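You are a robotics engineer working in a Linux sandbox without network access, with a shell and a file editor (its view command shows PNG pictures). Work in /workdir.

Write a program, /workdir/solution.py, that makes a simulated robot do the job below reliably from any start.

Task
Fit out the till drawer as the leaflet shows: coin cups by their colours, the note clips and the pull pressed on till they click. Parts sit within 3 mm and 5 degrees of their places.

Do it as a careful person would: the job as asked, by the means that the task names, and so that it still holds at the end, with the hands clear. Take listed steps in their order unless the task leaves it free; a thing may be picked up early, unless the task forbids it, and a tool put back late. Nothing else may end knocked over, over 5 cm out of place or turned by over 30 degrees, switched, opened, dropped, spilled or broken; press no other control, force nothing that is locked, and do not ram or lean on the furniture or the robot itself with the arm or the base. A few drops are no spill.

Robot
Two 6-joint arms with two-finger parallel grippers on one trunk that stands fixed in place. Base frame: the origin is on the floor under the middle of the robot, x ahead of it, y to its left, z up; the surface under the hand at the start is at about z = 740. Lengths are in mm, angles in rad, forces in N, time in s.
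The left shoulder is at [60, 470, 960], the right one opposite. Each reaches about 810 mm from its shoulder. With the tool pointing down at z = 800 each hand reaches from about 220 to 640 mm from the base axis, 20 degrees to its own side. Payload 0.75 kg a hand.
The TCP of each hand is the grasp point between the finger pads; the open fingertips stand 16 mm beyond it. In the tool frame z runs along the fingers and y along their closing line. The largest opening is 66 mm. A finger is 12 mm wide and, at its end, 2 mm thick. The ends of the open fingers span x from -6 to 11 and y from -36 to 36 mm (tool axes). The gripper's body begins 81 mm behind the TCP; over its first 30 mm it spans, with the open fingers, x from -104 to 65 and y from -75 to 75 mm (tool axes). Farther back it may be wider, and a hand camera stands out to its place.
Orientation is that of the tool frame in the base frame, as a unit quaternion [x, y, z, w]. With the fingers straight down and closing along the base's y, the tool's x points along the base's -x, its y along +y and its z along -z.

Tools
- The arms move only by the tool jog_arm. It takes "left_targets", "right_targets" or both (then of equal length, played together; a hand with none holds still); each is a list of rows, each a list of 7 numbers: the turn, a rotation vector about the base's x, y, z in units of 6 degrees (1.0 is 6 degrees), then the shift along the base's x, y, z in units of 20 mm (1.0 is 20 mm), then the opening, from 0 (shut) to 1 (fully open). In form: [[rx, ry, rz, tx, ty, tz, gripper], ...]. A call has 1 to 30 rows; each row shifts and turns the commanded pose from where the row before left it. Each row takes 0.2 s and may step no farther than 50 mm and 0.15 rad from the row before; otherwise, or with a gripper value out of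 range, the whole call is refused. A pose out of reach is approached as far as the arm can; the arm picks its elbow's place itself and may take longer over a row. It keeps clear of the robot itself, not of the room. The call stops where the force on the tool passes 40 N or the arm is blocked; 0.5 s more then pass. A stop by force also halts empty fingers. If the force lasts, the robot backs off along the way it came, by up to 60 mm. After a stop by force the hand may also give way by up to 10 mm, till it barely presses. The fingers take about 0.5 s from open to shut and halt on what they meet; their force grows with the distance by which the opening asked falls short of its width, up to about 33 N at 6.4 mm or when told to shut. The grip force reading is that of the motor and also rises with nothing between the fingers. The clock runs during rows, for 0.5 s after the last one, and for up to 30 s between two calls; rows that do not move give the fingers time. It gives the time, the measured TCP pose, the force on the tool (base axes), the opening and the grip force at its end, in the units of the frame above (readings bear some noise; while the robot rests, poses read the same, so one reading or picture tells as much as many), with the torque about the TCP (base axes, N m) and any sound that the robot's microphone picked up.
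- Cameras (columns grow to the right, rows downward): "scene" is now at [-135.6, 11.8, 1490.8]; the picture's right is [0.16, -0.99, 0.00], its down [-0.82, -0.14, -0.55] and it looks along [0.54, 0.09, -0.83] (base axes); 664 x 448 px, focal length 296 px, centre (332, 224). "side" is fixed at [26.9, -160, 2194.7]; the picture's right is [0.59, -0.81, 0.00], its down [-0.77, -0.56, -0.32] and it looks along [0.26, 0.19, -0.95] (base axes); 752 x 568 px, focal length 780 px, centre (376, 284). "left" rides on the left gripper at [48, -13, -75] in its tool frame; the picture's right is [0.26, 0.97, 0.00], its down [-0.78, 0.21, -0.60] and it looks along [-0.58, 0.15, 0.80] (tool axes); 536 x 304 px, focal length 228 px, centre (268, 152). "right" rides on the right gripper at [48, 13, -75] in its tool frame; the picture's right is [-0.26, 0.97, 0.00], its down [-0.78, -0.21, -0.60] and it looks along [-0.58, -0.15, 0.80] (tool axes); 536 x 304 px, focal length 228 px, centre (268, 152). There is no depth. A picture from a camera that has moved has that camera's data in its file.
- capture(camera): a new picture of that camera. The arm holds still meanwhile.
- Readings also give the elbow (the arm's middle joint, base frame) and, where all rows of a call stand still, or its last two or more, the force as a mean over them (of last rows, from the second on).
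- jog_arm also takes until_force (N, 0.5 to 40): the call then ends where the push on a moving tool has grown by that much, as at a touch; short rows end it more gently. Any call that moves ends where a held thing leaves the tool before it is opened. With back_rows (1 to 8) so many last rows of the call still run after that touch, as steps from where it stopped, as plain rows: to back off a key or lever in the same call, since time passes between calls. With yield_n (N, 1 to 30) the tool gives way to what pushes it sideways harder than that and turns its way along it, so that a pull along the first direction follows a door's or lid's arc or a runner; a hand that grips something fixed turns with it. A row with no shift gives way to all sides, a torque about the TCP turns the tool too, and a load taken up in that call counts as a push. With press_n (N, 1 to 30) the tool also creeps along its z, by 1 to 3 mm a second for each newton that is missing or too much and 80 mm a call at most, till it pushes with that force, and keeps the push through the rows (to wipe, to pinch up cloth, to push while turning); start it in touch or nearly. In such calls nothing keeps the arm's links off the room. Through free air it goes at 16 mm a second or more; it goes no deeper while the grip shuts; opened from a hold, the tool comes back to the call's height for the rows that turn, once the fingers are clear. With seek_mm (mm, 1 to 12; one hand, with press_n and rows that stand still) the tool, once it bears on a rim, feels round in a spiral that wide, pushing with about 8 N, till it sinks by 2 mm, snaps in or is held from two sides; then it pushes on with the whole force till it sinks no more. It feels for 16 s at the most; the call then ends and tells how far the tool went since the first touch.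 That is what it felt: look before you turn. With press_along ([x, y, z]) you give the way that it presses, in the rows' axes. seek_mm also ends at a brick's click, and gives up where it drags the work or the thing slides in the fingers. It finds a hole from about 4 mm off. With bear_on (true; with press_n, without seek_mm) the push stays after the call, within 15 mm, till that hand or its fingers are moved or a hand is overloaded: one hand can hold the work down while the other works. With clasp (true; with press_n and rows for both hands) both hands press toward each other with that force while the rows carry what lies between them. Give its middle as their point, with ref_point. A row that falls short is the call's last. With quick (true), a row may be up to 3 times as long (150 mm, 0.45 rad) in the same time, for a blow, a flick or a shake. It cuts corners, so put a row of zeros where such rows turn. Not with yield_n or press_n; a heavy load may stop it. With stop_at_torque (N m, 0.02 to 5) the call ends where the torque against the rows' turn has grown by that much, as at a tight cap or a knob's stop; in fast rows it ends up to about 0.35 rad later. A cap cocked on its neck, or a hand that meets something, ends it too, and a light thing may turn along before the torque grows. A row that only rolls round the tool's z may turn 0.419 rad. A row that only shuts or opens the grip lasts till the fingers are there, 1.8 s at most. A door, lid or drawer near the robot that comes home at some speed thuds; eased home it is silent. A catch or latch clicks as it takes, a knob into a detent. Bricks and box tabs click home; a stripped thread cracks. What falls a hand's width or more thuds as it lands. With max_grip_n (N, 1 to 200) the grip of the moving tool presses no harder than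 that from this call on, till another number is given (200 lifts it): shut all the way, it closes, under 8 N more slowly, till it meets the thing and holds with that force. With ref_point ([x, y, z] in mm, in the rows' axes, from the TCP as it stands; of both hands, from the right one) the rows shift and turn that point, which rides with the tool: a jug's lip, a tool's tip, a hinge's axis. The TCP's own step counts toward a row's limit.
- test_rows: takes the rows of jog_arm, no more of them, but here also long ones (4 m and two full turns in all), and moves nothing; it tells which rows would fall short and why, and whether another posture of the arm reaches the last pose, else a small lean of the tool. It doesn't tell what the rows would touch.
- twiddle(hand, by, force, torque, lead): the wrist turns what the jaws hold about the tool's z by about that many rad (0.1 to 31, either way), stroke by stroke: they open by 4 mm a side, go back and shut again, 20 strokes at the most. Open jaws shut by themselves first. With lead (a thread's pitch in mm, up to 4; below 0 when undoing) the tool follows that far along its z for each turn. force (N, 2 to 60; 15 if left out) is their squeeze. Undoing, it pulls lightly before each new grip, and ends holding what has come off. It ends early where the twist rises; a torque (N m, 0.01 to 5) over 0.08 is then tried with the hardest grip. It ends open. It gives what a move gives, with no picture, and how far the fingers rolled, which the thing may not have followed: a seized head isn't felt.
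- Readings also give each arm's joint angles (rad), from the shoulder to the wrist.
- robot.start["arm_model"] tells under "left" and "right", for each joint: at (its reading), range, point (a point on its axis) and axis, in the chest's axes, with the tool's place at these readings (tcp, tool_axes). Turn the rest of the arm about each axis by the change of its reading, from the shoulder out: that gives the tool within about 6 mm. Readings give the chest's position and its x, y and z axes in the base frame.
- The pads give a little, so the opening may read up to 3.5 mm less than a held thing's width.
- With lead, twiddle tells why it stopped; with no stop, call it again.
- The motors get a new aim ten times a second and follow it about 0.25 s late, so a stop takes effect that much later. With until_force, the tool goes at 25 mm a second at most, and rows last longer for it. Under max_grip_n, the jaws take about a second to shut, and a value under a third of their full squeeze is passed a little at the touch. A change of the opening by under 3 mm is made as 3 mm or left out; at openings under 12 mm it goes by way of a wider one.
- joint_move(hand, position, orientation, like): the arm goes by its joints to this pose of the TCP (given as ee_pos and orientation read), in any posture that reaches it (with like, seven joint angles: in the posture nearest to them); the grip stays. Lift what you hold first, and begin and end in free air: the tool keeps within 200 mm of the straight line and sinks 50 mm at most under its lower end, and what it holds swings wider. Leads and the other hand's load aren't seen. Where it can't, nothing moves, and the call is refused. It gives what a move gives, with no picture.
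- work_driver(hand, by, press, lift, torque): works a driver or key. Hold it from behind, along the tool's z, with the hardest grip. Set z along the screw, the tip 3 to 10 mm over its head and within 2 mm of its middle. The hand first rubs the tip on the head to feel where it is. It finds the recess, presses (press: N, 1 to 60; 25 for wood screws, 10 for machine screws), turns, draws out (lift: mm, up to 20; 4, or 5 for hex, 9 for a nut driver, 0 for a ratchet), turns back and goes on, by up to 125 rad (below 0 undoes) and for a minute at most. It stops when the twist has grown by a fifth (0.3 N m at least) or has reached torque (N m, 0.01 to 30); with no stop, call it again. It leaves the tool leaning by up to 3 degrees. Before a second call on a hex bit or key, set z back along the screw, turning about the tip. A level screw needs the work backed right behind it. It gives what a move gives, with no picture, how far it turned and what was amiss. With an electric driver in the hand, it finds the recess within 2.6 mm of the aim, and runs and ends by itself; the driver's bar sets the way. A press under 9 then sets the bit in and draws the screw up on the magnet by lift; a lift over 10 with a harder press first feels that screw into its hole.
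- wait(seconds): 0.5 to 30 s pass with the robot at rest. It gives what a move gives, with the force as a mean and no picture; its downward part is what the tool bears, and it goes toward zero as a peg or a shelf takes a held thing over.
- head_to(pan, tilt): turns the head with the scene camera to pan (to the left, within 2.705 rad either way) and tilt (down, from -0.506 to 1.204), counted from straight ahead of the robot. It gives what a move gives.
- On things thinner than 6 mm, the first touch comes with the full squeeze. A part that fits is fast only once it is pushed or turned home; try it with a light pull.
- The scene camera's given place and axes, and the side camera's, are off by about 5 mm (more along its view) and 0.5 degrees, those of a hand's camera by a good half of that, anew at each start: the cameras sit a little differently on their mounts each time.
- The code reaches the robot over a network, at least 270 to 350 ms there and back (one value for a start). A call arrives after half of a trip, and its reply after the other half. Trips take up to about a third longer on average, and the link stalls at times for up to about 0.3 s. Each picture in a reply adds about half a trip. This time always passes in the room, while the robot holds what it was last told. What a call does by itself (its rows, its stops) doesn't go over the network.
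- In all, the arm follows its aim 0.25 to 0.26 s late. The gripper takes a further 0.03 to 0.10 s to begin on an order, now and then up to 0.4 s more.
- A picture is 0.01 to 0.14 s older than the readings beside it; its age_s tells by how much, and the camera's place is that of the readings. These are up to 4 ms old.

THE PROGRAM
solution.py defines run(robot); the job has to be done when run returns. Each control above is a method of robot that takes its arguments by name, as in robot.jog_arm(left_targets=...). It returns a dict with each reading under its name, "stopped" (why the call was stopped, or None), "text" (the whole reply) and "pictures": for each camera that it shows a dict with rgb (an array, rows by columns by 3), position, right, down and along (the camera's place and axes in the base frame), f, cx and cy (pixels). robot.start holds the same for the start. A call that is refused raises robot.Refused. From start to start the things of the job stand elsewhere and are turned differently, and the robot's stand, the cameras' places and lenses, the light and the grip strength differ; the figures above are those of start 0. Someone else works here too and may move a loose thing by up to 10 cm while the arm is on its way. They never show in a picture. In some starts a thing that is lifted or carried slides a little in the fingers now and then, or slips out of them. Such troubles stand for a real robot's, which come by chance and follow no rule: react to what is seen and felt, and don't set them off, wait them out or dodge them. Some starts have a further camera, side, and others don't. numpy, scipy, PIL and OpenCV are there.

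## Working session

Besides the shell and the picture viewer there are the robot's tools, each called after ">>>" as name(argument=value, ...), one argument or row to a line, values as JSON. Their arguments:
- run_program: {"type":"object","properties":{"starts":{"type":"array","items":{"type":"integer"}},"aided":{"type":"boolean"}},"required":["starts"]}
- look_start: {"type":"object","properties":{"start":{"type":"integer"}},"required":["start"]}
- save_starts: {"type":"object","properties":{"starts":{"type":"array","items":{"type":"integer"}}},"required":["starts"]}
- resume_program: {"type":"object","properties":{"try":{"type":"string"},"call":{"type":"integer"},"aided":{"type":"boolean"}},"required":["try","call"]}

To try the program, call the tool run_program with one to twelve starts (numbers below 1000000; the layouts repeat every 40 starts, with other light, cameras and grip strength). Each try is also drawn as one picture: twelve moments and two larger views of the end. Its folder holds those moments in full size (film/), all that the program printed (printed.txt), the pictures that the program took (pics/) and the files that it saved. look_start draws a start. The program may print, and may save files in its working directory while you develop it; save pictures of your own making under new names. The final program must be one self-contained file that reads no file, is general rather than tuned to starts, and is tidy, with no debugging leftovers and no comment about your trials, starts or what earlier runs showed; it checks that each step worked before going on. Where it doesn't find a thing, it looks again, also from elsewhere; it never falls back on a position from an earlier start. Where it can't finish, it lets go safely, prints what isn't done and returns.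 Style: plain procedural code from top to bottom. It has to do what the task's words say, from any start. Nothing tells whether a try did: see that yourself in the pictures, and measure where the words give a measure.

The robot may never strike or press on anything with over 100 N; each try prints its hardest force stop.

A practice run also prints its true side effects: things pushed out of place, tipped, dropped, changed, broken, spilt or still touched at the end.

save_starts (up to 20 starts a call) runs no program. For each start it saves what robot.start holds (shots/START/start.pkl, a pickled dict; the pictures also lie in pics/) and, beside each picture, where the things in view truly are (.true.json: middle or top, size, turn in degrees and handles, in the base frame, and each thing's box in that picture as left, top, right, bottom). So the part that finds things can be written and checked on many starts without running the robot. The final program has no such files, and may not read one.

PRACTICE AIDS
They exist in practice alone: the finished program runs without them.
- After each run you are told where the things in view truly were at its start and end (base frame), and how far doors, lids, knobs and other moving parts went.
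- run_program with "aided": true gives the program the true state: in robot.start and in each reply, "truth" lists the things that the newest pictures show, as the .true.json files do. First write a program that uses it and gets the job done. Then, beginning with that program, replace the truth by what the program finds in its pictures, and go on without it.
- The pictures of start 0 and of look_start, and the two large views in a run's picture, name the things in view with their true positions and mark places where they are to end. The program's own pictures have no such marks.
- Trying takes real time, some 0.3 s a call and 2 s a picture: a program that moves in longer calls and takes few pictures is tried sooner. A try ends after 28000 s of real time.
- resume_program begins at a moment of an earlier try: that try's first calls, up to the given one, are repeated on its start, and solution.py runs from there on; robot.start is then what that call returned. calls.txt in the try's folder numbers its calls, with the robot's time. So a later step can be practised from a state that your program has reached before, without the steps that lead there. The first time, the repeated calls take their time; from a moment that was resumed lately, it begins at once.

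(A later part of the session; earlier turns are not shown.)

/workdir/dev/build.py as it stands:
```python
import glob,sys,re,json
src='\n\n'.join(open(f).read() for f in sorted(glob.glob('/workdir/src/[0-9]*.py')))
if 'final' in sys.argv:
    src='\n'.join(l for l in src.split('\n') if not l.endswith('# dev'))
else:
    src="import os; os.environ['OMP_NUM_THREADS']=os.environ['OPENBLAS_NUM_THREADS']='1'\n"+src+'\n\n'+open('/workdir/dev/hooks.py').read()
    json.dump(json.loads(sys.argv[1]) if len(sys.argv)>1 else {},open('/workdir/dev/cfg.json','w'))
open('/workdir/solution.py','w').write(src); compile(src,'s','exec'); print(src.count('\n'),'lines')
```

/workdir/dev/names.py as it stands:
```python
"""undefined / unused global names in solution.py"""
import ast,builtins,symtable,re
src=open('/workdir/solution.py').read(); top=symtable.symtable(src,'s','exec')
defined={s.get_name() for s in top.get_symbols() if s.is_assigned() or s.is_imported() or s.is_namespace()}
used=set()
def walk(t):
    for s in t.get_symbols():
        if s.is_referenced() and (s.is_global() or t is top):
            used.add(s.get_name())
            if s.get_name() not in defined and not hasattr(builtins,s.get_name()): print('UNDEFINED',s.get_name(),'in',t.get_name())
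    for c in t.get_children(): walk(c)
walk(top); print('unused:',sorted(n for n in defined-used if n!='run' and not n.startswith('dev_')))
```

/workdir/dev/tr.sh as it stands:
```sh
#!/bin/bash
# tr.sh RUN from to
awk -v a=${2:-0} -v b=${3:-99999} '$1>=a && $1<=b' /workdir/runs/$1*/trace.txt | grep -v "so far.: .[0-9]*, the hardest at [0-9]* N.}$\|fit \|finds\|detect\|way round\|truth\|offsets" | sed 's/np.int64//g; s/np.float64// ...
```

```bash
cd /workdir && python3 dev/build.py '{"limit":800,"fails":1}' && cd dev && python3 names.py; sed -n '/^def run/,$p' hooks.py
```

```text
2770 lines
unused: ['glob', 'sys']
def run(robot):
    global print
    robot = dev_robot(robot); say = print; times = []
    print = lambda *a, **k: say(*a, **k) if 'file' in k or 'SURVEY' in str(a[0]) else None
    try:
        if not dev_resume(robot):
            set_up(robot)
            if not any(try_to(survey) for _ in range(5)): return
            dev_step(-2)
            any(try_to(bring_box, world.places) is not None for _ in range(3))
        for k, place in enumerate(world.places):
            if not place.done and dev_step(k):
                try:
                    while not place.done and place.tries < 35:
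                        now = place.mate if place.mate and not place.mate.done else place
                        if now.tries >= 35: break
                        work_on(now)
                except DevStop:
                    DEV.begun = DEV.t; try_to(recover)
                except Exception:
                    dev_note('CRASH', traceback.format_exc()); say('CRASH', traceback.format_exc()[-300:]); try_to(recover)
                times.append('%d%s:%.0f' % (k, '' if place.done else '!!', DEV.t))
                if not place.done and (CFG.get('halt') or sum('!' in t for t in times) >= CFG.get('fails', 3)): break
        dev_step(-1)
        if known(world.box) and over_table(apply(pose(world.box), RIM)).min() < -15:
            any(try_to(bring_box, []) is not None for _ in range(3))
        any(try_to(rest_arms) for _ in range(3))
        snap(world.scene); dev_done(world.scene)
    except DevStop: pass
    finally: say(' '.join(times))
```

>>> run_program(
  starts=[157,158,159,160,161,162,163,164,165,166,167,168],
  aided=true,
)

```text
start 157: the program ran to its end; ended at 2202 s after 1099 calls; force stops 0; side effects: none; picture: runs/051_start157/film.png
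truly, at the start (base frame, mm): till drawer box middle [514.0, -41.0, 767.0], turned -85.0 degrees; long divider middle [511.0, -280.0, 757.0], turned 5.0 degrees; long divider middle [514.0, -318.0, 757.0], turned 5.0 degrees; short divider middle [517.0, -356.0, 757.0], turned 5.0 degrees; short divider middle [520.0, -394.0, 757.0], turned 5.0 degrees; short divider middle [523.0, -431.0, 757.0], turned 5.0 degrees; oak front middle [507.0, -237.0, 767.0], turned -175.0 degrees; coin cup middle [458.0, 324.0, 760.0], turned -165.0 degrees; coin cup middle [307.0, 399.0, 760.0], turned 109.0 degrees; coin cup middle [401.0, 181.0, 760.0], turned -53.0 degrees; coin cup middle [339.0, 251.0, 760.0], turned -93.0 degrees; coin cup middle [510.0, 484.0, 760.0], turned 113.0 degrees; coin cup middle [385.0, 344.0, 760.0], turned 32.0 degrees; coin cup middle [324.0, 181.0, 760.0], turned 42.0 degrees; coin cup middle [456.0, 254.0, 760.0], turned -78.0 degrees; brass pull middle [348.0, 87.0, 748.0], turned -92.0 degrees
truly, at the end (base frame, mm): till drawer box middle [455.0, -11.0, 767.0], turned -76.0 degrees; long divider middle [376.0, -31.0, 761.0], turned 104.0 degrees; long divider middle [431.0, -17.0, 761.0], turned 104.0 degrees; short divider middle [478.0, -79.0, 761.0], turned 14.0 degrees; short divider middle [460.0, -9.0, 761.0], turned 14.0 degrees; short divider middle [442.0, 60.0, 761.0], turned 14.0 degrees; oak front middle [353.0, -37.0, 771.0], turned -76.0 degrees; coin cup middle [372.0, 96.0, 768.0], turned 104.0 degrees; coin cup middle [380.0, 65.0, 768.0], turned 104.0 degrees; coin cup middle [390.0, 27.0, 768.0], turned -76.0 degrees; coin cup middle [398.0, -4.0, 768.0], turned -76.0 degrees; coin cup middle [416.0, -74.0,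 768.0], turned 104.0 degrees; coin cup middle [408.0, -43.0, 768.0], turned 104.0 degrees; coin cup middle [426.0, -113.0, 768.0], turned 104.0 degrees; coin cup middle [435.0, -145.0, 768.0], turned -76.0 degrees; brass pull middle [341.0, -40.0, 771.0], turned 104.0 degrees
SURVEY t=130 b 3 d 5 d 5 d? 6 d? 7 d? 7 f 6 c 2 c 1 c 2 c 1 c 3 c 2 c 1 c 2 p 2 unknown: []
0:277 1:347 2:452 3:545 4:635 5:710 6:858 7:924 8:995 9:1094 10:1418 11:1529 12:1604 13:1690 14:1759 15:1826 16:1942 17:2095 18:2192

start 158: the program ran to its end; ended at 2022 s after 944 calls; force stops 0; side effects: none; picture: runs/051_start158/film.png
truly, at the start (base frame, mm): till drawer box middle [470.0, -80.0, 767.0], turned -86.0 degrees; long divider middle [437.0, -338.0, 757.0], turned 1.0 degrees; long divider middle [438.0, -376.0, 757.0], turned 1.0 degrees; short divider middle [439.0, -414.0, 757.0], turned 1.0 degrees; short divider middle [439.0, -452.0, 757.0], turned 1.0 degrees; short divider middle [440.0, -490.0, 757.0], turned 1.0 degrees; oak front middle [436.0, -295.0, 767.0], turned -179.0 degrees; coin cup middle [365.0, 271.0, 760.0], turned -117.0 degrees; coin cup middle [260.0, 420.0, 760.0], turned 41.0 degrees; coin cup middle [379.0, 117.0, 760.0], turned 107.0 degrees; coin cup middle [277.0, 171.0, 760.0], turned 97.0 degrees; coin cup middle [395.0, 405.0, 760.0], turned 159.0 degrees; coin cup middle [287.0, 302.0, 760.0], turned -70.0 degrees; coin cup middle [296.0, 46.0, 760.0], turned 0.0 degrees; coin cup middle [384.0, 182.0, 760.0], turned -109.0 degrees; brass pull middle [275.0, -159.0, 748.0], turned -102.0 degrees
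truly, at the end (base frame, mm): till drawer box middle [433.0, -74.0, 767.0], turned -85.0 degrees; long divider middle [408.0, -77.0, 761.0], turned 95.0 degrees; long divider middle [352.0, -81.0, 761.0], turned 95.0 degrees; short divider middle [445.0, -146.0, 761.0], turned 5.0 degrees; short divider middle [439.0, -74.0, 761.0], turned 5.0 degrees; short divider middle [433.0, -2.0, 761.0], turned 5.0 degrees; oak front middle [329.0, -84.0, 771.0], turned -85.0 degrees; coin cup middle [372.0, 13.0, 768.0], turned -85.0 degrees; coin cup middle [375.0, -26.0, 768.0], turned 95.0 degrees; coin cup middle [369.0, 45.0, 768.0], turned 95.0 degrees; coin cup middle [384.0, -130.0, 768.0], turned -85.0 degrees; coin cup middle [378.0, -59.0, 768.0], turned -85.0 degrees; coin cup middle [381.0, -98.0, 768.0], turned 95.0 degrees; coin cup middle [391.0, -203.0, 768.0], turned -85.0 degrees; coin cup middle [388.0, -170.0, 768.0], turned -85.0 degrees; brass pull middle [316.0, -85.0, 771.0], turned 95.0 degrees
SURVEY t=156 b 7 d 9 d 10 d? 9 d? 11 d 11 f 9 c 4 c 2 c 5 c 3 c 3 c 2 c 5 c 5 p 8 unknown: []
0:290 1:362 2:465 3:560 4:645 5:720 6:804 7:868 8:940 9:1057 10:1174 11:1288 12:1407 13:1520 14:1582 15:1642 16:1778 17:1883 18:2011

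start 159: the program ran to its end; ended at 2161 s after 1049 calls; force stops 0; side effects: none; picture: runs/051_start159/film.png
truly, at the start (base frame, mm): till drawer box middle [506.0, -18.0, 767.0], turned -100.0 degrees; long divider middle [451.0, -260.0, 757.0], turned 2.0 degrees; long divider middle [452.0, -298.0, 757.0], turned 2.0 degrees; short divider middle [454.0, -336.0, 757.0], turned 2.0 degrees; short divider middle [456.0, -374.0, 757.0], turned 2.0 degrees; short divider middle [457.0, -412.0, 757.0], turned 2.0 degrees; oak front middle [449.0, -217.0, 767.0], turned -178.0 degrees; coin cup middle [382.0, 332.0, 760.0], turned -79.0 degrees; coin cup middle [284.0, 454.0, 760.0], turned -15.0 degrees; coin cup middle [490.0, 249.0, 760.0], turned -29.0 degrees; coin cup middle [295.0, 268.0, 760.0], turned -73.0 degrees; coin cup middle [403.0, 441.0, 760.0], turned 167.0 degrees; coin cup middle [290.0, 367.0, 760.0], turned 175.0 degrees; coin cup middle [346.0, 183.0, 760.0], turned -89.0 degrees; coin cup middle [418.0, 202.0, 760.0], turned -100.0 degrees; brass pull middle [292.0, 2.0, 748.0], turned -93.0 degrees
truly, at the end (base frame, mm): till drawer box middle [414.0, -7.0, 767.0], turned -75.0 degrees; long divider middle [390.0, -13.0, 761.0], turned 105.0 degrees; long divider middle [336.0, -28.0, 761.0], turned 105.0 degrees; short divider middle [401.0, 64.0, 761.0], turned 15.0 degrees; short divider middle [419.0, -5.0, 761.0], turned 15.0 degrees; short divider middle [439.0, -75.0, 761.0], turned 15.0 degrees; oak front middle [313.0, -34.0, 771.0], turned -75.0 degrees; coin cup middle [348.0, 30.0, 768.0], turned -74.0 degrees; coin cup middle [338.0, 68.0, 768.0], turned -75.0 degrees; coin cup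 middle [329.0, 99.0, 768.0], turned -75.0 degrees; coin cup middle [368.0, -40.0, 768.0], turned 105.0 degrees; coin cup middle [357.0, -2.0, 768.0], turned 105.0 degrees; coin cup middle [377.0, -71.0, 768.0], turned -75.0 degrees; coin cup middle [396.0, -141.0, 768.0], turned 105.0 degrees; coin cup middle [387.0, -109.0, 768.0], turned -75.0 degrees; brass pull middle [300.0, -38.0, 771.0], turned -75.0 degrees
SURVEY t=160 b 3 d 3 d 4 d? 3 d? 3 d 4 f 4 c 4 c 5 c 5 c 5 c 6 c 5 c 4 c 4 p 3 unknown: []
0:329 1:402 2:511 3:620 4:702 5:785 6:860 7:934 8:1013 9:1085 10:1170 11:1256 12:1402 13:1481 14:1596 15:1712 16:1828 17:2036 18:2150

start 160: the program ran to its end; ended at 2496 s after 1245 calls; force stops 0; side effects: none; picture: runs/051_start160/film.png
truly, at the start (base frame, mm): till drawer box middle [541.0, -10.0, 767.0], turned -89.0 degrees; long divider middle [445.0, -248.0, 757.0], turned -5.0 degrees; long divider middle [441.0, -286.0, 757.0], turned -5.0 degrees; short divider middle [438.0, -324.0, 757.0], turned -5.0 degrees; short divider middle [434.0, -362.0, 757.0], turned -5.0 degrees; short divider middle [430.0, -400.0, 757.0], turned -5.0 degrees; oak front middle [449.0, -205.0, 767.0], turned 175.0 degrees; coin cup middle [412.0, 365.0, 760.0], turned -59.0 degrees; coin cup middle [412.0, 497.0, 760.0], turned 122.0 degrees; coin cup middle [333.0, 151.0, 760.0], turned -86.0 degrees; coin cup middle [351.0, 301.0, 760.0], turned -64.0 degrees; coin cup middle [493.0, 420.0, 760.0], turned -150.0 degrees; coin cup middle [331.0, 374.0, 760.0], turned 58.0 degrees; coin cup middle [360.0, 232.0, 760.0], turned -104.0 degrees; coin cup middle [452.0, 216.0, 760.0], turned -107.0 degrees; brass pull middle [346.0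, 53.0, 748.0], turned -91.0 degrees
truly, at the end (base frame, mm): till drawer box middle [444.0, 30.0, 767.0], turned -76.0 degrees; long divider middle [420.0, 24.0, 761.0], turned 104.0 degrees; long divider middle [366.0, 10.0, 761.0], turned 104.0 degrees; short divider middle [433.0, 101.0, 761.0], turned 14.0 degrees; short divider middle [450.0, 31.0, 761.0], turned 14.0 degrees; short divider middle [468.0, -39.0, 761.0], turned 14.0 degrees; oak front middle [342.0, 5.0, 771.0], turned -76.0 degrees; coin cup middle [370.0, 106.0, 768.0], turned -76.0 degrees; coin cup middle [380.0, 68.0, 768.0], turned 104.0 degrees; coin cup middle [363.0, 137.0, 768.0], turned -76.0 degrees; coin cup middle [388.0, 37.0, 768.0], turned -76.0 degrees; coin cup middle [398.0, -3.0, 768.0], turned 104.0 degrees; coin cup middle [406.0, -34.0, 768.0], turned 104.0 degrees; coin cup middle [415.0, -72.0, 768.0], turned 104.0 degrees; coin cup middle [423.0, -104.0, 768.0], turned -76.0 degrees; brass pull middle [330.0, 2.0, 771.0], turned 104.0 degrees
SURVEY t=136 b 4 d 5 d 6 d? 5 d? 6 d 7 f 4 c 3 c 2 c 2 c 2 c 3 c 2 c 2 c 2 p 3 unknown: []
0:575 1:640 2:772 3:870 4:958 5:1306 6:1379 7:1446 8:1520 9:1591 10:1665 11:1755 12:1826 13:1911 14:1985 15:2120 16:2277 17:2377 18:2486

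start 161: the program ran to its end; ended at 2150 s after 1050 calls; force stops 0; side effects: none; picture: runs/051_start161/film.png
truly, at the start (base frame, mm): till drawer box middle [406.0, 37.0, 767.0], turned -88.0 degrees; long divider middle [387.0, -195.0, 757.0], turned 1.0 degrees; long divider middle [387.0, -233.0, 757.0], turned 1.0 degrees; short divider middle [388.0, -271.0, 757.0], turned 1.0 degrees; short divider middle [388.0, -309.0, 757.0], turned 1.0 degrees; short divider middle [388.0, -347.0, 757.0], turned 1.0 degrees; oak front middle [386.0, -152.0, 767.0], turned -179.0 degrees; coin cup middle [356.0, 401.0, 760.0], turned -90.0 degrees; coin cup middle [313.0, 547.0, 760.0], turned -91.0 degrees; coin cup middle [317.0, 236.0, 760.0], turned -119.0 degrees; coin cup middle [250.0, 338.0, 760.0], turned -85.0 degrees; coin cup middle [451.0, 401.0, 760.0], turned 163.0 degrees; coin cup middle [287.0, 444.0, 760.0], turned -100.0 degrees; coin cup middle [238.0, 277.0, 760.0], turned 67.0 degrees; coin cup middle [327.0, 315.0, 760.0], turned -153.0 degrees; brass pull middle [248.0, 70.0, 748.0], turned -97.0 degrees
truly, at the end (base frame, mm): till drawer box middle [431.0, 62.0, 767.0], turned -75.0 degrees; long divider middle [353.0, 42.0, 761.0], turned 105.0 degrees; long divider middle [407.0, 56.0, 761.0], turned -75.0 degrees; short divider middle [419.0, 133.0, 761.0], turned 15.0 degrees; short divider middle [437.0, 64.0, 761.0], turned 15.0 degrees; short divider middle [455.0, -6.0, 761.0], turned 15.0 degrees; oak front middle [330.0, 36.0, 771.0], turned -75.0 degrees; coin cup middle [349.0, 169.0, 768.0], turned -75.0 degrees; coin cup middle [367.0, 100.0, 768.0], turned 105.0 degrees; coin cup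 middle [357.0, 138.0, 768.0], turned -75.0 degrees; coin cup middle [393.0, -2.0, 768.0], turned 105.0 degrees; coin cup middle [375.0, 68.0, 768.0], turned 105.0 degrees; coin cup middle [385.0, 30.0, 768.0], turned 105.0 degrees; coin cup middle [403.0, -40.0, 768.0], turned 105.0 degrees; coin cup middle [411.0, -72.0, 768.0], turned -75.0 degrees; brass pull middle [317.0, 33.0, 771.0], turned -75.0 degrees
SURVEY t=130 b 2 d 2 d 3 d? 2 d? 3 d? 4 f 2 c 3 c 2 c 1 c 2 c 2 c 2 c 1 c 2 p 2 unknown: []
0:223 1:325 2:443 3:579 4:681 5:756 6:862 7:931 8:1045 9:1127 10:1234 11:1337 12:1451 13:1533 14:1648 15:1796 16:1929 17:2016 18:2140

start 162: the program ran to its end; ended at 1528 s after 726 calls; force stops 0; side effects: none; picture: runs/051_start162/film.png
truly, at the start (base frame, mm): till drawer box middle [483.0, -128.0, 767.0], turned 167.0 degrees; long divider middle [403.0, -370.0, 757.0], turned -5.0 degrees; long divider middle [400.0, -407.0, 757.0], turned -5.0 degrees; short divider middle [397.0, -445.0, 757.0], turned -5.0 degrees; short divider middle [394.0, -483.0, 757.0], turned -5.0 degrees; short divider middle [391.0, -521.0, 757.0], turned -5.0 degrees; oak front middle [407.0, -327.0, 767.0], turned 175.0 degrees; coin cup middle [385.0, 243.0, 760.0], turned -85.0 degrees; coin cup middle [356.0, 325.0, 760.0], turned -4.0 degrees; coin cup middle [423.0, 53.0, 760.0], turned 62.0 degrees; coin cup middle [320.0, 165.0, 760.0], turned -104.0 degrees; coin cup middle [436.0, 377.0, 760.0], turned -80.0 degrees; coin cup middle [292.0, 301.0, 760.0], turned 32.0 degrees; coin cup middle [323.0, 95.0, 760.0], turned -76.0 degrees; coin cup middle [474.0, 207.0, 760.0], turned -159.0 degrees; brass pull middle [283.0, -28.0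, 748.0], turned -83.0 degrees
truly, at the end (base frame, mm): till drawer box middle [417.0, -20.0, 767.0], turned 168.0 degrees; long divider middle [422.0, 4.0, 761.0], turned -12.0 degrees; long divider middle [434.0, 59.0, 761.0], turned 168.0 degrees; short divider middle [345.0, -11.0, 761.0], turned -102.0 degrees; short divider middle [486.0, -41.0, 761.0], turned -102.0 degrees; short divider middle [415.0, -26.0, 761.0], turned -102.0 degrees; oak front middle [439.0, 82.0, 771.0], turned 168.0 degrees; coin cup middle [385.0, 243.0, 760.0], turned -85.0 degrees; coin cup middle [356.0, 325.0, 760.0], turned -4.0 degrees; coin cup middle [399.0, 164.0, 760.0], turned 66.0 degrees; coin cup middle [320.0, 165.0, 760.0], turned -104.0 degrees; coin cup middle [436.0, 377.0, 760.0], turned -80.0 degrees; coin cup middle [292.0, 301.0, 760.0], turned 32.0 degrees; coin cup middle [346.0, 416.0, 760.0], turned 81.0 degrees; coin cup middle [474.0, 207.0, 760.0], turned -159.0 degrees; brass pull middle [482.0, 289.0, 748.0], turned -4.0 degrees
SURVEY t=134 b 5 d 6 d 6 d? 7 d? 7 d? 9 f 6 c 3 c 2 c 3 c 3 c 1 c 3 c 4 c 3 p 5 unknown: []
0:290 1:358 2:452 3:541 4:638 5:718 6!!:1521

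start 163: the program ran to its end; ended at 2344 s after 1195 calls; force stops 1, the hardest at 40 N; side effects: none; picture: runs/051_start163/film.png
truly, at the start (base frame, mm): till drawer box middle [554.0, 1.0, 767.0], turned -96.0 degrees; long divider middle [448.0, -268.0, 757.0], turned 0.0 degrees; long divider middle [448.0, -306.0, 757.0], turned 0.0 degrees; short divider middle [447.0, -344.0, 757.0], turned 0.0 degrees; short divider middle [447.0, -382.0, 757.0], turned 0.0 degrees; short divider middle [447.0, -420.0, 757.0], turned 0.0 degrees; oak front middle [448.0, -225.0, 767.0], turned 180.0 degrees; coin cup middle [397.0, 355.0, 760.0], turned -71.0 degrees; coin cup middle [391.0, 446.0, 760.0], turned 164.0 degrees; coin cup middle [440.0, 203.0, 760.0], turned -94.0 degrees; coin cup middle [310.0, 312.0, 760.0], turned -79.0 degrees; coin cup middle [398.0, 516.0, 760.0], turned -101.0 degrees; coin cup middle [316.0, 421.0, 760.0], turned -135.0 degrees; coin cup middle [308.0, 136.0, 760.0], turned -145.0 degrees; coin cup middle [389.0, 283.0, 760.0], turned -118.0 degrees; brass pull middle [303.0, -11.0, 748.0], turned -84.0 degrees
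truly, at the end (base frame, mm): till drawer box middle [471.0, 39.0, 767.0], turned -62.0 degrees; long divider middle [448.0, 27.0, 761.0], turned -62.0 degrees; long divider middle [399.0, 1.0, 761.0], turned -62.0 degrees; short divider middle [442.0, 105.0, 761.0], turned 28.0 degrees; short divider middle [476.0, 42.0, 761.0], turned 28.0 degrees; short divider middle [509.0, -22.0, 761.0], turned 28.0 degrees; oak front middle [378.0, -10.0, 771.0], turned -62.0 degrees; coin cup middle [381.0, 95.0, 768.0], turned -62.0 degrees; coin cup middle [366.0, 123.0, 768.0], turned 118.0 degrees; coin cup middle [399.0, 60.0, 768.0], turned -62.0 degrees; coin cup middle [414.0, 31.0, 768.0], turned -62.0 degrees; coin cup middle [448.0, -33.0, 768.0], turned -62.0 degrees; coin cup middle [433.0, -4.0, 768.0], turned -62.0 degrees; coin cup middle [481.0, -96.0, 768.0], turned -62.0 degrees; coin cup middle [466.0, -67.0, 768.0], turned 118.0 degrees; brass pull middle [366.0, -16.0, 771.0], turned -62.0 degrees
SURVEY t=152 b 7 d 4 d 4 d? 2 d? 3 d? 2 f 4 c 8 c 9 c 7 c 8 c 10 c 8 c 7 c 8 p 6 unknown: []
0:391 1:483 2:622 3:725 4:807 5:885 6:1054 7:1124 8:1198 9:1266 10:1337 11:1446 12:1554 13:1640 14:1703 15:1822 16:2160 17:2256 18:2334

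start 164: the program ran to its end; ended at 2233 s after 1064 calls; force stops 0; side effects: none; picture: runs/051_start164/film.png
truly, at the start (base frame, mm): till drawer box middle [547.0, -42.0, 767.0], turned -92.0 degrees; long divider middle [513.0, -280.0, 757.0], turned -2.0 degrees; long divider middle [512.0, -318.0, 757.0], turned -2.0 degrees; short divider middle [510.0, -356.0, 757.0], turned -2.0 degrees; short divider middle [509.0, -394.0, 757.0], turned -2.0 degrees; short divider middle [508.0, -432.0, 757.0], turned -2.0 degrees; oak front middle [515.0, -237.0, 767.0], turned 178.0 degrees; coin cup middle [529.0, 330.0, 760.0], turned -1.0 degrees; coin cup middle [434.0, 523.0, 760.0], turned 153.0 degrees; coin cup middle [466.0, 194.0, 760.0], turned -179.0 degrees; coin cup middle [397.0, 278.0, 760.0], turned -18.0 degrees; coin cup middle [619.0, 493.0, 760.0], turned 9.0 degrees; coin cup middle [454.0, 441.0, 760.0], turned -34.0 degrees; coin cup middle [405.0, 164.0, 760.0], turned -97.0 degrees; coin cup middle [470.0, 265.0, 760.0], turned -104.0 degrees; brass pull middle [383.0, 45.0, 748.0], turned -91.0 degrees
truly, at the end (base frame, mm): till drawer box middle [483.0, 67.0, 767.0], turned -89.0 degrees; long divider middle [458.0, 66.0, 761.0], turned 91.0 degrees; long divider middle [402.0, 65.0, 761.0], turned 91.0 degrees; short divider middle [487.0, 139.0, 761.0], turned 1.0 degrees; short divider middle [490.0, -5.0, 761.0], turned 1.0 degrees; short divider middle [489.0, 67.0, 761.0], turned 1.0 degrees; oak front middle [378.0, 64.0, 771.0], turned -89.0 degrees; coin cup middle [427.0, 190.0, 768.0], turned -89.0 degrees; coin cup middle [428.0, 158.0, 768.0], turned 91.0 degrees; coin cup middle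 [429.0, 118.0, 768.0], turned -89.0 degrees; coin cup middle [429.0, 85.0, 768.0], turned -89.0 degrees; coin cup middle [431.0, 14.0, 768.0], turned -89.0 degrees; coin cup middle [430.0, 46.0, 768.0], turned -89.0 degrees; coin cup middle [432.0, -59.0, 768.0], turned -89.0 degrees; coin cup middle [432.0, -26.0, 768.0], turned 91.0 degrees; brass pull middle [365.0, 64.0, 771.0], turned 91.0 degrees
SURVEY t=138 b 6 d 7 d 7 d? 8 d 8 d 8 f 7 c 5 c 4 c 4 c 3 c? 6 c 4 c 3 c 4 p 4 unknown: []
0:442 1:514 2:642 3:763 4:855 5:924 6:1040 7:1113 8:1188 9:1260 10:1339 11:1414 12:1527 13:1628 14:1701 15:1802 16:1960 17:2103 18:2220

start 165: the program ran to its end; ended at 2163 s after 1035 calls; force stops 0; side effects: none; picture: runs/051_start165/film.png
truly, at the start (base frame, mm): till drawer box middle [568.0, -48.0, 767.0], turned -87.0 degrees; long divider middle [518.0, -294.0, 757.0], turned 2.0 degrees; long divider middle [519.0, -332.0, 757.0], turned 2.0 degrees; short divider middle [521.0, -370.0, 757.0], turned 2.0 degrees; short divider middle [522.0, -408.0, 757.0], turned 2.0 degrees; short divider middle [524.0, -446.0, 757.0], turned 2.0 degrees; oak front middle [516.0, -251.0, 767.0], turned -178.0 degrees; coin cup middle [438.0, 345.0, 760.0], turned -108.0 degrees; coin cup middle [338.0, 367.0, 760.0], turned -64.0 degrees; coin cup middle [514.0, 148.0, 760.0], turned -85.0 degrees; coin cup middle [344.0, 235.0, 760.0], turned -120.0 degrees; coin cup middle [413.0, 423.0, 760.0], turned -54.0 degrees; coin cup middle [356.0, 297.0, 760.0], turned -96.0 degrees; coin cup middle [387.0, 140.0, 760.0], turned -69.0 degrees; coin cup middle [424.0, 230.0, 760.0], turned -106.0 degrees; brass pull middle [391.0, 29.0, 748.0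], turned -94.0 degrees
truly, at the end (base frame, mm): till drawer box middle [511.0, -25.0, 767.0], turned -65.0 degrees; long divider middle [488.0, -35.0, 761.0], turned 115.0 degrees; long divider middle [437.0, -59.0, 761.0], turned 115.0 degrees; short divider middle [485.0, 43.0, 761.0], turned 25.0 degrees; short divider middle [547.0, -88.0, 761.0], turned 25.0 degrees; short divider middle [516.0, -22.0, 761.0], turned 25.0 degrees; oak front middle [415.0, -69.0, 771.0], turned -65.0 degrees; coin cup middle [440.0, 1.0, 768.0], turned 115.0 degrees; coin cup middle [424.0, 36.0, 768.0], turned -65.0 degrees; coin cup middle [410.0, 65.0, 768.0], turned -65.0 degrees; coin cup middle [485.0, -95.0, 768.0], turned -65.0 degrees; coin cup middle [454.0, -28.0, 768.0], turned 115.0 degrees; coin cup middle [471.0, -65.0, 768.0], turned 115.0 degrees; coin cup middle [515.0, -160.0, 768.0], turned -65.0 degrees; coin cup middle [501.0, -130.0, 768.0], turned 115.0 degrees; brass pull middle [404.0, -75.0, 771.0], turned 115.0 degrees
SURVEY t=153 b 9 d 7 d 7 d? 7 d? 7 d 6 f 9 c 11 c 10 c 10 c 10 c 10 c 10 c 10 c 10 p 9 unknown: []
0:308 1:385 2:483 3:572 4:677 5:759 6:876 7:953 8:1036 9:1119 10:1218 11:1366 12:1535 13:1709 14:1769 15:1828 16:1924 17:2044 18:2153

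start 166: the program ran to its end; ended at 2348 s after 1176 calls; force stops 0; side effects: none; picture: runs/051_start166/film.png
truly, at the start (base frame, mm): till drawer box middle [462.0, -25.0, 767.0], turned -88.0 degrees; long divider middle [452.0, -248.0, 757.0], turned 1.0 degrees; long divider middle [453.0, -286.0, 757.0], turned 1.0 degrees; short divider middle [454.0, -324.0, 757.0], turned 1.0 degrees; short divider middle [455.0, -362.0, 757.0], turned 1.0 degrees; short divider middle [456.0, -400.0, 757.0], turned 1.0 degrees; oak front middle [452.0, -205.0, 767.0], turned -179.0 degrees; coin cup middle [435.0, 404.0, 760.0], turned -94.0 degrees; coin cup middle [349.0, 541.0, 760.0], turned -159.0 degrees; coin cup middle [290.0, 109.0, 760.0], turned -93.0 degrees; coin cup middle [292.0, 292.0, 760.0], turned -103.0 degrees; coin cup middle [538.0, 479.0, 760.0], turned 84.0 degrees; coin cup middle [338.0, 405.0, 760.0], turned 153.0 degrees; coin cup middle [369.0, 205.0, 760.0], turned 57.0 degrees; coin cup middle [398.0, 290.0, 760.0], turned 76.0 degrees; brass pull middle [292.0, 36.0, 748.0], turned -84.0 degrees
truly, at the end (base frame, mm): till drawer box middle [469.0, 12.0, 767.0], turned -73.0 degrees; long divider middle [445.0, 5.0, 761.0], turned 107.0 degrees; long divider middle [391.0, -11.0, 761.0], turned 107.0 degrees; short divider middle [453.0, 83.0, 761.0], turned 17.0 degrees; short divider middle [474.0, 14.0, 761.0], turned 17.0 degrees; short divider middle [495.0, -55.0, 761.0], turned 17.0 degrees; oak front middle [368.0, -18.0, 771.0], turned -73.0 degrees; coin cup middle [402.0, 47.0, 768.0], turned -73.0 degrees; coin cup middle [382.0, 116.0, 768.0], turned 107.0 degrees; coin cup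 middle [391.0, 85.0, 768.0], turned -73.0 degrees; coin cup middle [423.0, -22.0, 768.0], turned -73.0 degrees; coin cup middle [432.0, -53.0, 768.0], turned 107.0 degrees; coin cup middle [412.0, 16.0, 768.0], turned 107.0 degrees; coin cup middle [444.0, -92.0, 768.0], turned 107.0 degrees; coin cup middle [453.0, -123.0, 768.0], turned -73.0 degrees; brass pull middle [356.0, -22.0, 771.0], turned -73.0 degrees
SURVEY t=150 b 1 d 1 d 1 d? 1 d? 1 d? 1 f? 2 c 1 c 1 c 1 c 1 c 1 c 1 c 0 c 1 p 1 unknown: []
0:283 1:398 2:489 3:588 4:686 5:1022 6:1180 7:1252 8:1338 9:1417 10:1541 11:1681 12:1814 13:1905 14:1969 15:2036 16:2154 17:2271 18:2338

start 167: the program ran to its end; ended at 2106 s after 1059 calls; force stops 0; side effects: none; picture: runs/051_start167/film.png
truly, at the start (base frame, mm): till drawer box middle [570.0, 62.0, 767.0], turned -78.0 degrees; long divider middle [518.0, -198.0, 757.0], turned 5.0 degrees; long divider middle [521.0, -236.0, 757.0], turned 5.0 degrees; short divider middle [525.0, -274.0, 757.0], turned 5.0 degrees; short divider middle [529.0, -312.0, 757.0], turned 5.0 degrees; short divider middle [532.0, -349.0, 757.0], turned 5.0 degrees; oak front middle [514.0, -155.0, 767.0], turned -175.0 degrees; coin cup middle [421.0, 474.0, 760.0], turned 162.0 degrees; coin cup middle [331.0, 469.0, 760.0], turned 16.0 degrees; coin cup middle [417.0, 257.0, 760.0], turned -86.0 degrees; coin cup middle [338.0, 324.0, 760.0], turned -90.0 degrees; coin cup middle [342.0, 566.0, 760.0], turned 32.0 degrees; coin cup middle [324.0, 396.0, 760.0], turned -84.0 degrees; coin cup middle [332.0, 229.0, 760.0], turned -84.0 degrees; coin cup middle [419.0, 370.0, 760.0], turned -105.0 degrees; brass pull middle [367.0, 27.0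, 748.0], turned -52.0 degrees
truly, at the end (base frame, mm): till drawer box middle [464.0, 41.0, 767.0], turned -70.0 degrees; long divider middle [387.0, 13.0, 761.0], turned 110.0 degrees; long divider middle [440.0, 32.0, 761.0], turned 110.0 degrees; short divider middle [469.0, 43.0, 761.0], turned 20.0 degrees; short divider middle [494.0, -25.0, 761.0], turned 20.0 degrees; short divider middle [444.0, 111.0, 761.0], turned 20.0 degrees; oak front middle [365.0, 5.0, 771.0], turned -70.0 degrees; coin cup middle [381.0, 109.0, 768.0], turned 110.0 degrees; coin cup middle [370.0, 139.0, 768.0], turned -70.0 degrees; coin cup middle [395.0, 72.0, 768.0], turned -70.0 degrees; coin cup middle [420.0, 4.0, 768.0], turned 110.0 degrees; coin cup middle [406.0, 42.0, 768.0], turned -70.0 degrees; coin cup middle [431.0, -26.0, 768.0], turned 110.0 degrees; coin cup middle [457.0, -94.0, 768.0], turned 111.0 degrees; coin cup middle [445.0, -63.0, 768.0], turned -69.0 degrees; brass pull middle [353.0, 0.0, 771.0], turned 110.0 degrees
SURVEY t=148 b 6 d 6 d 6 d? 6 d? 5 d? 5 f 6 c 10 c 8 c 7 c 7 c 9 c 8 c 6 c 9 p 5 unknown: []
0:339 1:404 2:578 3:682 4:768 5:837 6:916 7:989 8:1061 9:1130 10:1227 11:1318 12:1422 13:1514 14:1592 15:1739 16:1864 17:1992 18:2096

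start 168: the program ran to its end; ended at 2175 s after 1081 calls; force stops 0; side effects: none; picture: runs/051_start168/film.png
truly, at the start (base frame, mm): till drawer box middle [443.0, -56.0, 767.0], turned -101.0 degrees; long divider middle [377.0, -301.0, 757.0], turned -4.0 degrees; long divider middle [374.0, -338.0, 757.0], turned -4.0 degrees; short divider middle [371.0, -376.0, 757.0], turned -4.0 degrees; short divider middle [368.0, -414.0, 757.0], turned -4.0 degrees; short divider middle [365.0, -452.0, 757.0], turned -4.0 degrees; oak front middle [380.0, -258.0, 767.0], turned 176.0 degrees; coin cup middle [342.0, 347.0, 760.0], turned -122.0 degrees; coin cup middle [266.0, 425.0, 760.0], turned -11.0 degrees; coin cup middle [358.0, 167.0, 760.0], turned -27.0 degrees; coin cup middle [282.0, 243.0, 760.0], turned -73.0 degrees; coin cup middle [338.0, 469.0, 760.0], turned 0.0 degrees; coin cup middle [262.0, 332.0, 760.0], turned -132.0 degrees; coin cup middle [250.0, 166.0, 760.0], turned -179.0 degrees; coin cup middle [398.0, 234.0, 760.0], turned -71.0 degrees; brass pull middle [270.0, -88.0, 748.0], turned -85.0 degrees
truly, at the end (base frame, mm): till drawer box middle [416.0, -49.0, 767.0], turned -81.0 degrees; long divider middle [391.0, -53.0, 761.0], turned 99.0 degrees; long divider middle [336.0, -62.0, 761.0], turned 99.0 degrees; short divider middle [410.0, 23.0, 761.0], turned 9.0 degrees; short divider middle [434.0, -119.0, 761.0], turned 10.0 degrees; short divider middle [422.0, -48.0, 761.0], turned 9.0 degrees; oak front middle [312.0, -66.0, 771.0], turned -81.0 degrees; coin cup middle [355.0, -5.0, 768.0], turned 99.0 degrees; coin cup middle [349.0, 34.0, 768.0], turned -81.0 degrees; coin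 cup middle [344.0, 65.0, 768.0], turned -81.0 degrees; coin cup middle [366.0, -76.0, 768.0], turned 100.0 degrees; coin cup middle [360.0, -37.0, 768.0], turned 99.0 degrees; coin cup middle [372.0, -108.0, 768.0], turned 100.0 degrees; coin cup middle [378.0, -147.0, 768.0], turned -80.0 degrees; coin cup middle [384.0, -180.0, 768.0], turned 99.0 degrees; brass pull middle [299.0, -68.0, 771.0], turned -81.0 degrees
SURVEY t=138 b 3 d 3 d 4 d? 4 d? 5 d? 4 f 4 c 2 c 2 c 3 c 3 c 2 c 3 c 4 c 2 p 3 unknown: []
0:273 1:332 2:626 3:720 4:824 5:950 6:1028 7:1140 8:1226 9:1323 10:1401 11:1516 12:1634 13:1749 14:1815 15:1874 16:1966 17:2078 18:2165
```

```bash
cd /workdir/dev; python3 st.py 051 | grep '!\|STUCK\|NUDGE' | cut -c1-330; ./tr.sh 051_start162 716 900 160 | head -60
```

```text
157 9 @503 [512]!the yellow cup is not where! c L49 a3 30/31 17/18 3/3 R(1/1)
157 17 @976 [976]!no way to take a note! NUDGE [-83. 22. 0.] 37.96 c L16.4 L2.7 R20 a1 3/3 -2/-0 *snap R(-0/0)
159 17 @889 [889]!no way to take a note! [893]!the note clip can be neither! u c [925]!no way to take a note! NUDGE [-83. -3. 0.] 34.65 c L2.7 R20 a3 -0/0 -0/0 *snap R(-0/0)
160 0 @120 R6 a3 32/42 53/60 a2 36/40 52/56 a3 24/44 54/74 a4 36/43 51/61 a2 29/42 49/67 a3 32/41 53/60 [261]!the long divider does not go! R6 a1 34/36 R(0/0)
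160 5 @488 R12 a4 34/40 51/59 a3 35/41 49/60 a5 32/47 53/69 a3 31/47 52/70 a2 28/46 50/70 a2 34/43 50/64 [633]!the front does not go in! R12 a3 37/39 0/1 R(1/1)
160 16 @1069 L2.7 R20 a3 5/6 1/2 -0/2 R(-2/1) *snap [1139]!the box is not where it! R(1/1)
163 0 @100 R6 a3 28/40 48/61 a1 [141]!the long divider does not go! [153]!the long divider is not where! c R6 a3 30/38 R(-0/0)
163 16 @931 L2.7 R20 a2 1/2 -1/2 R(-2/2) [994]!the box is not where it! R(-1/1) R(-1/2) c L16.4 L16.4 a6 4/5 1/2 1/1 *snap R(0/1)
164 18 @1003 L10 R10 a3 -2/-2 P12 P16 P20 P24 *snap [1050]!stopped in row 6 (right hand):! -0/0 R(1/1)
165 5 @329 [338]!the fingers met something on the! R12 a3 36/36 -2/1 R(1/1)
166 5 @339 R12 a7 [377]!a hand cannot reach that far! a2 37/42 55/60 a3 31/46 50/69 a4 32/41 50/60 a5 30/46 51/71 a3 26/46 49/73 a6 36/39 -23/15 R(-0/1)
166 17 @1076 [1085]!the fingers met something on the! L16.4 R20 a6 3/3 -1/3 *snap R(0/0)
168 2 @163 R6 a3 20/31 43/54 a4 25/32 42/47 a5 19/33 43/57 a6 [276]!the short divider does not go! R6 a4 23/24 3/3 -0/1 R(-0/-0)
168 5 @426 R12 [437]!a part slipped out of the! c R46 L12 a3 37/38 -2/1 R(1/1)
717 1503 box grip right 11 10.8
722 1510 slid [-1.81  0.25  0.    0.   -0.   -0.13]
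722 1510 box cost 121.15 27.43 [409.81 -25.29] 1.47 []
724 1521 LIMIT
724 1521 STEP -1 pull cpu 93 real 2207
```

```bash
cd /workdir/dev && python3 st.py 051_start162 | cut -c1-300; grep "box cost\|STEP\|TROUBLE" ../runs/051_start162/trace.txt | cut -c1-150 | head -40; python3 st.py 051_start163 0; ./tr.sh 051_start163 100 160 170
```

```text
162 -3 c c c c c c
162 -2 @64 L49 L10 SLID3
162 0 @110 R6 a4 34/37 R(0/1)
162 1 @145 R6 a2 34/40 R(1/2)
162 2 @179 R6 a2 22/24 3/5 -1/0 R(-1/0)
162 3 @224 R6 a2 24/25 2/6 -1/1 R(-0/0)
162 4 @267 R6 a3 25/26 1/2 -0/0 R(-0/0)
162 5 @317 R12 a5 34/35 -2/1 R(-0/1)
162 6 @359 L49 SLID2 SLID3 SLID2 SLID4 SLID2 SLID2 SLID2 SLID2 SLID5 SLID3 SLID3 SLID1 SLID1 SLID2 SLID4 SLID2 SLID3 SLID1 SLID2 SLID2
162 -1 @724
64 134 STEP -2 note clip cpu 20 real 178
65 134 box cost 104.01 54.54 [425.79 -62.4 ] 15.39 ['red cup', 'pull']
110 222 box cost 36.52 36.52 [424.44 -64.93] 0.0 []
110 222 STEP 0 long divider cpu 29 real 292
145 290 STEP 1 long divider cpu 31 real 395
179 358 STEP 2 short divider cpu 32 real 499
224 452 STEP 3 short divider cpu 35 real 659
267 541 STEP 4 short divider cpu 37 real 800
317 638 STEP 5 front cpu 39 real 957
359 718 STEP 6 red cup cpu 41 real 1082
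363 730 box cost 152.93 34.55 [414.09 -22.16] -13.7 ['grey cup']
393 791 box cost 121.22 28.31 [418.84 -24.37] -1.75 []
410 828 box cost 121.17 28.6 [416.94 -28.24] 2.74 []
430 875 box cost 122.34 26.7 [411.99 -21.95] -0.15 []
445 904 box cost 121.41 27.31 [415.92 -21.34] -2.19 []
462 942 box cost 121.44 27.36 [412.96 -22.66] -0.11 []
482 988 box cost 121.29 28.59 [416.58 -26.56] -1.24 []
497 1017 box cost 122.32 27.91 [405.74 -30.6 ] 4.36 []
514 1054 box cost 121.83 28.86 [417.66 -28.07] -2.02 []
534 1101 box cost 121.97 27.41 [413.24 -25.99] 0.47 []
549 1130 box cost 122.14 27.51 [401.35 -32.39] 3.87 []
566 1167 box cost 121.13 27.22 [407.86 -27.51] -2.15 []
586 1215 box cost 120.85 27.12 [406.4  -26.08] -0.94 []
601 1244 box cost 120.87 28.34 [407.59 -29.6 ] -2.1 []
618 1282 box cost 121.76 28.69 [408.27 -35.14] 1.49 []
638 1329 box cost 121.93 27.55 [419.88 -17.75] -6.68 []
653 1358 box cost 121.46 27.86 [411.17 -27.09] 3.59 []
670 1396 box cost 121.52 29.23 [427.02 -20.32] -3.5 []
690 1442 box cost 122.76 28.74 [414.79 -30.25] 6.22 []
705 1472 box cost 122.61 27.38 [411.41 -21.4 ] -3.3 []
722 1510 box cost 121.15 27.43 [409.81 -25.29] 1.47 []
724 1521 STEP -1 pull cpu 93 real 2207
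163 0 @100 R6 a3 28/40 48/61 a1 [141]!the long divider does not go! [153]!the long divider is not where! c R6 a3 30/38 R(-0/0)
100 210 slid [ 0.01 -0.99  0.    0.   -0.    0.39]
100 210 box cost 20.5 20.5 [465.92  12.99] 0.0 []
100 210 STEP 0 long divider cpu 31 real 259
100 210 pick cost 0.02 ['long divider', 'right'] [(193), 13]
109 229 closed right long divider 6.0 4.9
110 231 direct [1.3 inf]
110 231 change 7.05 inf
114 238 doubt 1.54
116 243 doubt 0.51
119 246 aim [ 0.78 -3.1  47.31] [ 0.84 -2.17 47.84]
122 249 aim [ 1.5  -0.77 47.92] [ 1.58  0.69 48.55]
124 253 aim [ 0.7   0.45 48.56] [ 0.71  0.9  48.62]
127 268 pressed 37.51 [-0.8, 0.6, 3.5]
129 268 height [-0.61 -0.06 28.44] [ 0.7   0.72 40.31]
131 270 pressed 61.83 None
133 270 height [-0.76 -0.57 48.45] [ 0.66  0.5  61.11]
136 273 doubt 0.4
138 278 doubt 0.31
141 281 aim [-0.43  0.25 54.6 ] [-0.31  0.65 55.95]
141 281 TROUBLE the long divider does not go in
149 299 pick cost -0.05 ['long divider', 'right'] [(237), 13]
153 308 TROUBLE the long divider is not where it was
160 321   confirmed long divider 0.71
160 321 pick cost 0.44 ['long divider', 'right'] [(191), 13]
```

View /workdir/runs/051_start162/film.png

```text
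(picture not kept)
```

```bash
cd /workdir/dev && cat ../src/08_reach.py ck.py; ls ../runs/051_start162 | grep ck_ | tr '\n' ' '; grep -n "def leaflet_shape" -A10 ../src/04_shapes.py
```

```text
# ---------------------------------------------------------------- room and reach

HAND_CORNERS = np.array([(x, s * y, z) for s in (-1, 1) for xs, y, z in [
    ((-3, 8), 34, 16), ((-12, 13), 46, -5), ((-16, 16), 52, -18), ((-22, 22), 58, -32), ((-26, 65), 22, -71),
    ((-24, 24), 75, -81), ((-92,), 23, -88), ((-106,), 23, -118), ((-30, 30), 32, -215)] for x in xs])


def cheapest(costs, count):
    """The indices of up to so many finite costs, the lowest first."""
    return np.argsort(costs)[:min(count, (costs < np.inf).sum())]


def limbs(arm):
    frames = joint_frames(arm.side, backward(arm.side, arm.M))
    return [(world.upper_arm, frames[1]), (world.forearm, frames[2])]


def arm_of(node):
    return node if node is None or node.side else arm_of(node.parent)


def other(arm):
    return world.arms[arm is world.arms[0]]


def bodies_on_table(*but):
    return [(node.shape, pose(node)) for node in world.nodes
            if node.shape is not None and known(node) and arm_of(node) is None and all(node is not b for b in but)]


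def bodies_of(arm):
    """The arm with its fingers and what it holds; also shifted to where it is about to go."""
    bodies = limbs(arm) + [(node.shape, pose(node)) for node in world.nodes if node.shape is not None and arm_of(node) is arm]
    return bodies + [(shape, shift(*step) @ M) for step in arm.sweep for shape, M in bodies]


def within(points, low, high):
    return ((points > low) & (points < high)).all(-1)


def room_around(points, bodies, most, level=TABLE):
    """How much room each point has from the table's top and the bodies, up to a limit."""
    flat = points.reshape(-1, 3)
    heights = flat[:, Z].copy()
    room = np.minimum(heights - level, most)
    for shape, M in bodies:
        near = np.flatnonzero(heights < apply(M, shape.corners)[..., Z].max() + most)
        local = apply(inv(M), flat[near])
        close = within(local, shape.low - most, shape.high + most)
        near, local = near[close], local[close]
        for corners, planes in zip(shape.corners, shape.planes) if len(near) else ():
            close = within(local, corners.min(0) - most, corners.max(0) + most)
            room[near[close]] = np.minimum(room[near[close]], distance(planes[None], local[close]))
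    return room.reshape(points.shape[:-1])


def hand_room(arm, frames, openings, bodies, most=10, level=TABLE):
    """The room that the hand has at each tool frame. Its body is kept farther off than its fingers."""
    rooms = []
    for k in range(0, len(frames), 60):
        half = np.broadcast_to(openings, len(frames))[k:k + 60, None, None] / 2
        points = apply(frames[k:k + 60], arm.skin + half * arm.spreads)
        rooms.append((room_around(points, bodies, most + arm.margins.max(), level) - arm.margins).min(1))
    return np.concatenate(rooms) if rooms else np.zeros(0)


def platform_room(arm, q):
    """The robot keeps a hand, which it takes to be wide open, off its platform. The room that is left at these readings."""
    points = apply(forward(arm.side, q.T), HAND_CORNERS)
    return np.maximum(points[..., X] - PLATFORM - 20, points[..., Z] - PLATFORM_TOP).min(-1)


def strain(arm, frames):
    """How awkward each tool frame is for the arm; infinite where it is out of reach."""
    q = backward(arm.side, frames) - arm.offset
    reach = norm(frames[..., :3, 3] - WRIST_TO_TCP * frames[..., :3, Z] - shoulder(arm.side), axis=-1)
    spare = np.minimum(q - JOINT_LOW, JOINT_HIGH - q).min(-1)
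    cost = (np.maximum(reach - 545, 0) / 25) ** 2 + (np.maximum(.25 - spare, 0) / .18) ** 2 + 4 * (1 + frames[..., Z, Z])
    able, room = (spare > 0) & (reach < 591), np.zeros(reach.shape)
    room[able] = platform_room(arm, q[able])
    return np.where(room > 4, cost + .05 * q[..., 5] ** 2 + (np.maximum(16 - room, 0) / 7) ** 2, np.inf)


def descent_strain(arm, frames):
    return np.maximum(strain(arm, frames), strain(arm, shift(z=HOVER) @ frames) - 1)


def stance_cost(arm, frames, openings, bodies):
    """The cost of coming down on each tool frame and standing there with the fingers that far apart."""
    cost = descent_strain(arm, frames)
    cost[frames[:, Z, Z] > -.45] = np.inf
    able = np.flatnonzero(cost < np.inf)
    room = hand_room(arm, frames[able], np.broadcast_to(openings, len(frames))[able], bodies, 5)
    cost[able] += np.where(room > .3, (np.maximum(4 - room, 0) / 2) ** 2, np.inf)
    return cost


def arm_room(arm, path, most=25, bodies=None):
    """The room that the whole arm and what it holds have at each row of joint angles."""
    frames = joint_frames(arm.side, path.T)
    bodies = bodies or bodies_on_table() + bodies_of(other(arm))
    room = hand_room(arm, frames[-1], max(arm.opening, arm.width), bodies, most)
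    room = np.minimum(room, 2 * platform_room(arm, path - arm.offset) - 6)
    carried = [(frames[1], world.upper_arm.skin), (frames[2], world.forearm.skin)]
    if arm.held:
        carried.append((frames[-1] @ arm.held.M, arm.held.shape.skin))
    points = np.concatenate([apply(M, skin) for M, skin in carried], 1)
    return np.minimum(room, room_around(points, bodies, most).min(1))


def imagine(arm, M=None):
    """Lets the arm stand at a tool frame for the sake of planning, or puts it back where it is."""
    arm.M = forward(arm.side, arm.q + arm.offset + arm.slack) if M is None else M
from lib import *
def load(run, call=None):
    d=glob.glob('/workdir/runs/'+run+'*')[0]
    calls=sorted(int(f.split('ck_')[1][:-4]) for f in glob.glob(d+'/ck_*.pkl'))
    call=calls[0] if call is None else max(c for c in calls if c<=call)
    _,_,w=pickle.load(open('%s/ck_%d.pkl'%(d,call),'rb')); vars(world).update(vars(w)); return call
KINDS={}
def renew():
    """new kinds and places on a loaded checkpoint"""
    if not KINDS:
        KINDS.update(make_kinds())
        for name in {part.name for part in world.parts}: study(KINDS[name])
    for name,kind in KINDS.items(): vars(world.kinds[name]).update(vars(kind))
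    for n in [world.box]+world.parts: n.shape=n.kind.shape
    for old,new in zip(world.places,list_places()):
        part,done=old.part,getattr(old,'done',False); vars(old).update(vars(new)); old.part,old.done=part,done
def steps_of(run):
    d=glob.glob('/workdir/runs/'+run+'*')[0]
    return {int(l.split()[3]):int(l.split()[0]) for l in open(d+'/trace.txt') if ' STEP ' in l}
ck_110.pkl ck_110_222.5.t ck_145.pkl ck_145_290.1.t ck_179.pkl ck_179_358.3.t ck_224.pkl ck_224_452.0.t ck_267.pkl ck_267_541.1.t ck_317.pkl ck_317_638.1.t ck_359.pkl ck_359_718.0.t ck_64.pkl ck_64_134.0.t ck_724.pkl ck_724_1520.7.t 71:def leaflet_shape():
72-    return solid([prism([(0, 0), (2, 0), (167, 254), (165, 254)], X, -213, 213)], 'white', 5)
73-
74-
75-def taper(*sections):
76-    return np.array([(x, y, z) for z, x0, x1, y0, y1 in sections for x in (x0, x1) for y in (y0, y1)], float)
77-
78-
79-def finger_shape(side):
80-    """In the tool frame, with the hand shut."""
81-    root = prism([(-22.4, -39.7), (18.8, -39.7), (26.5, -47), (29, -52), (27, -58), (19, -63), (-19, -63), (-25, -55)], Y, 5.6, 23)
```

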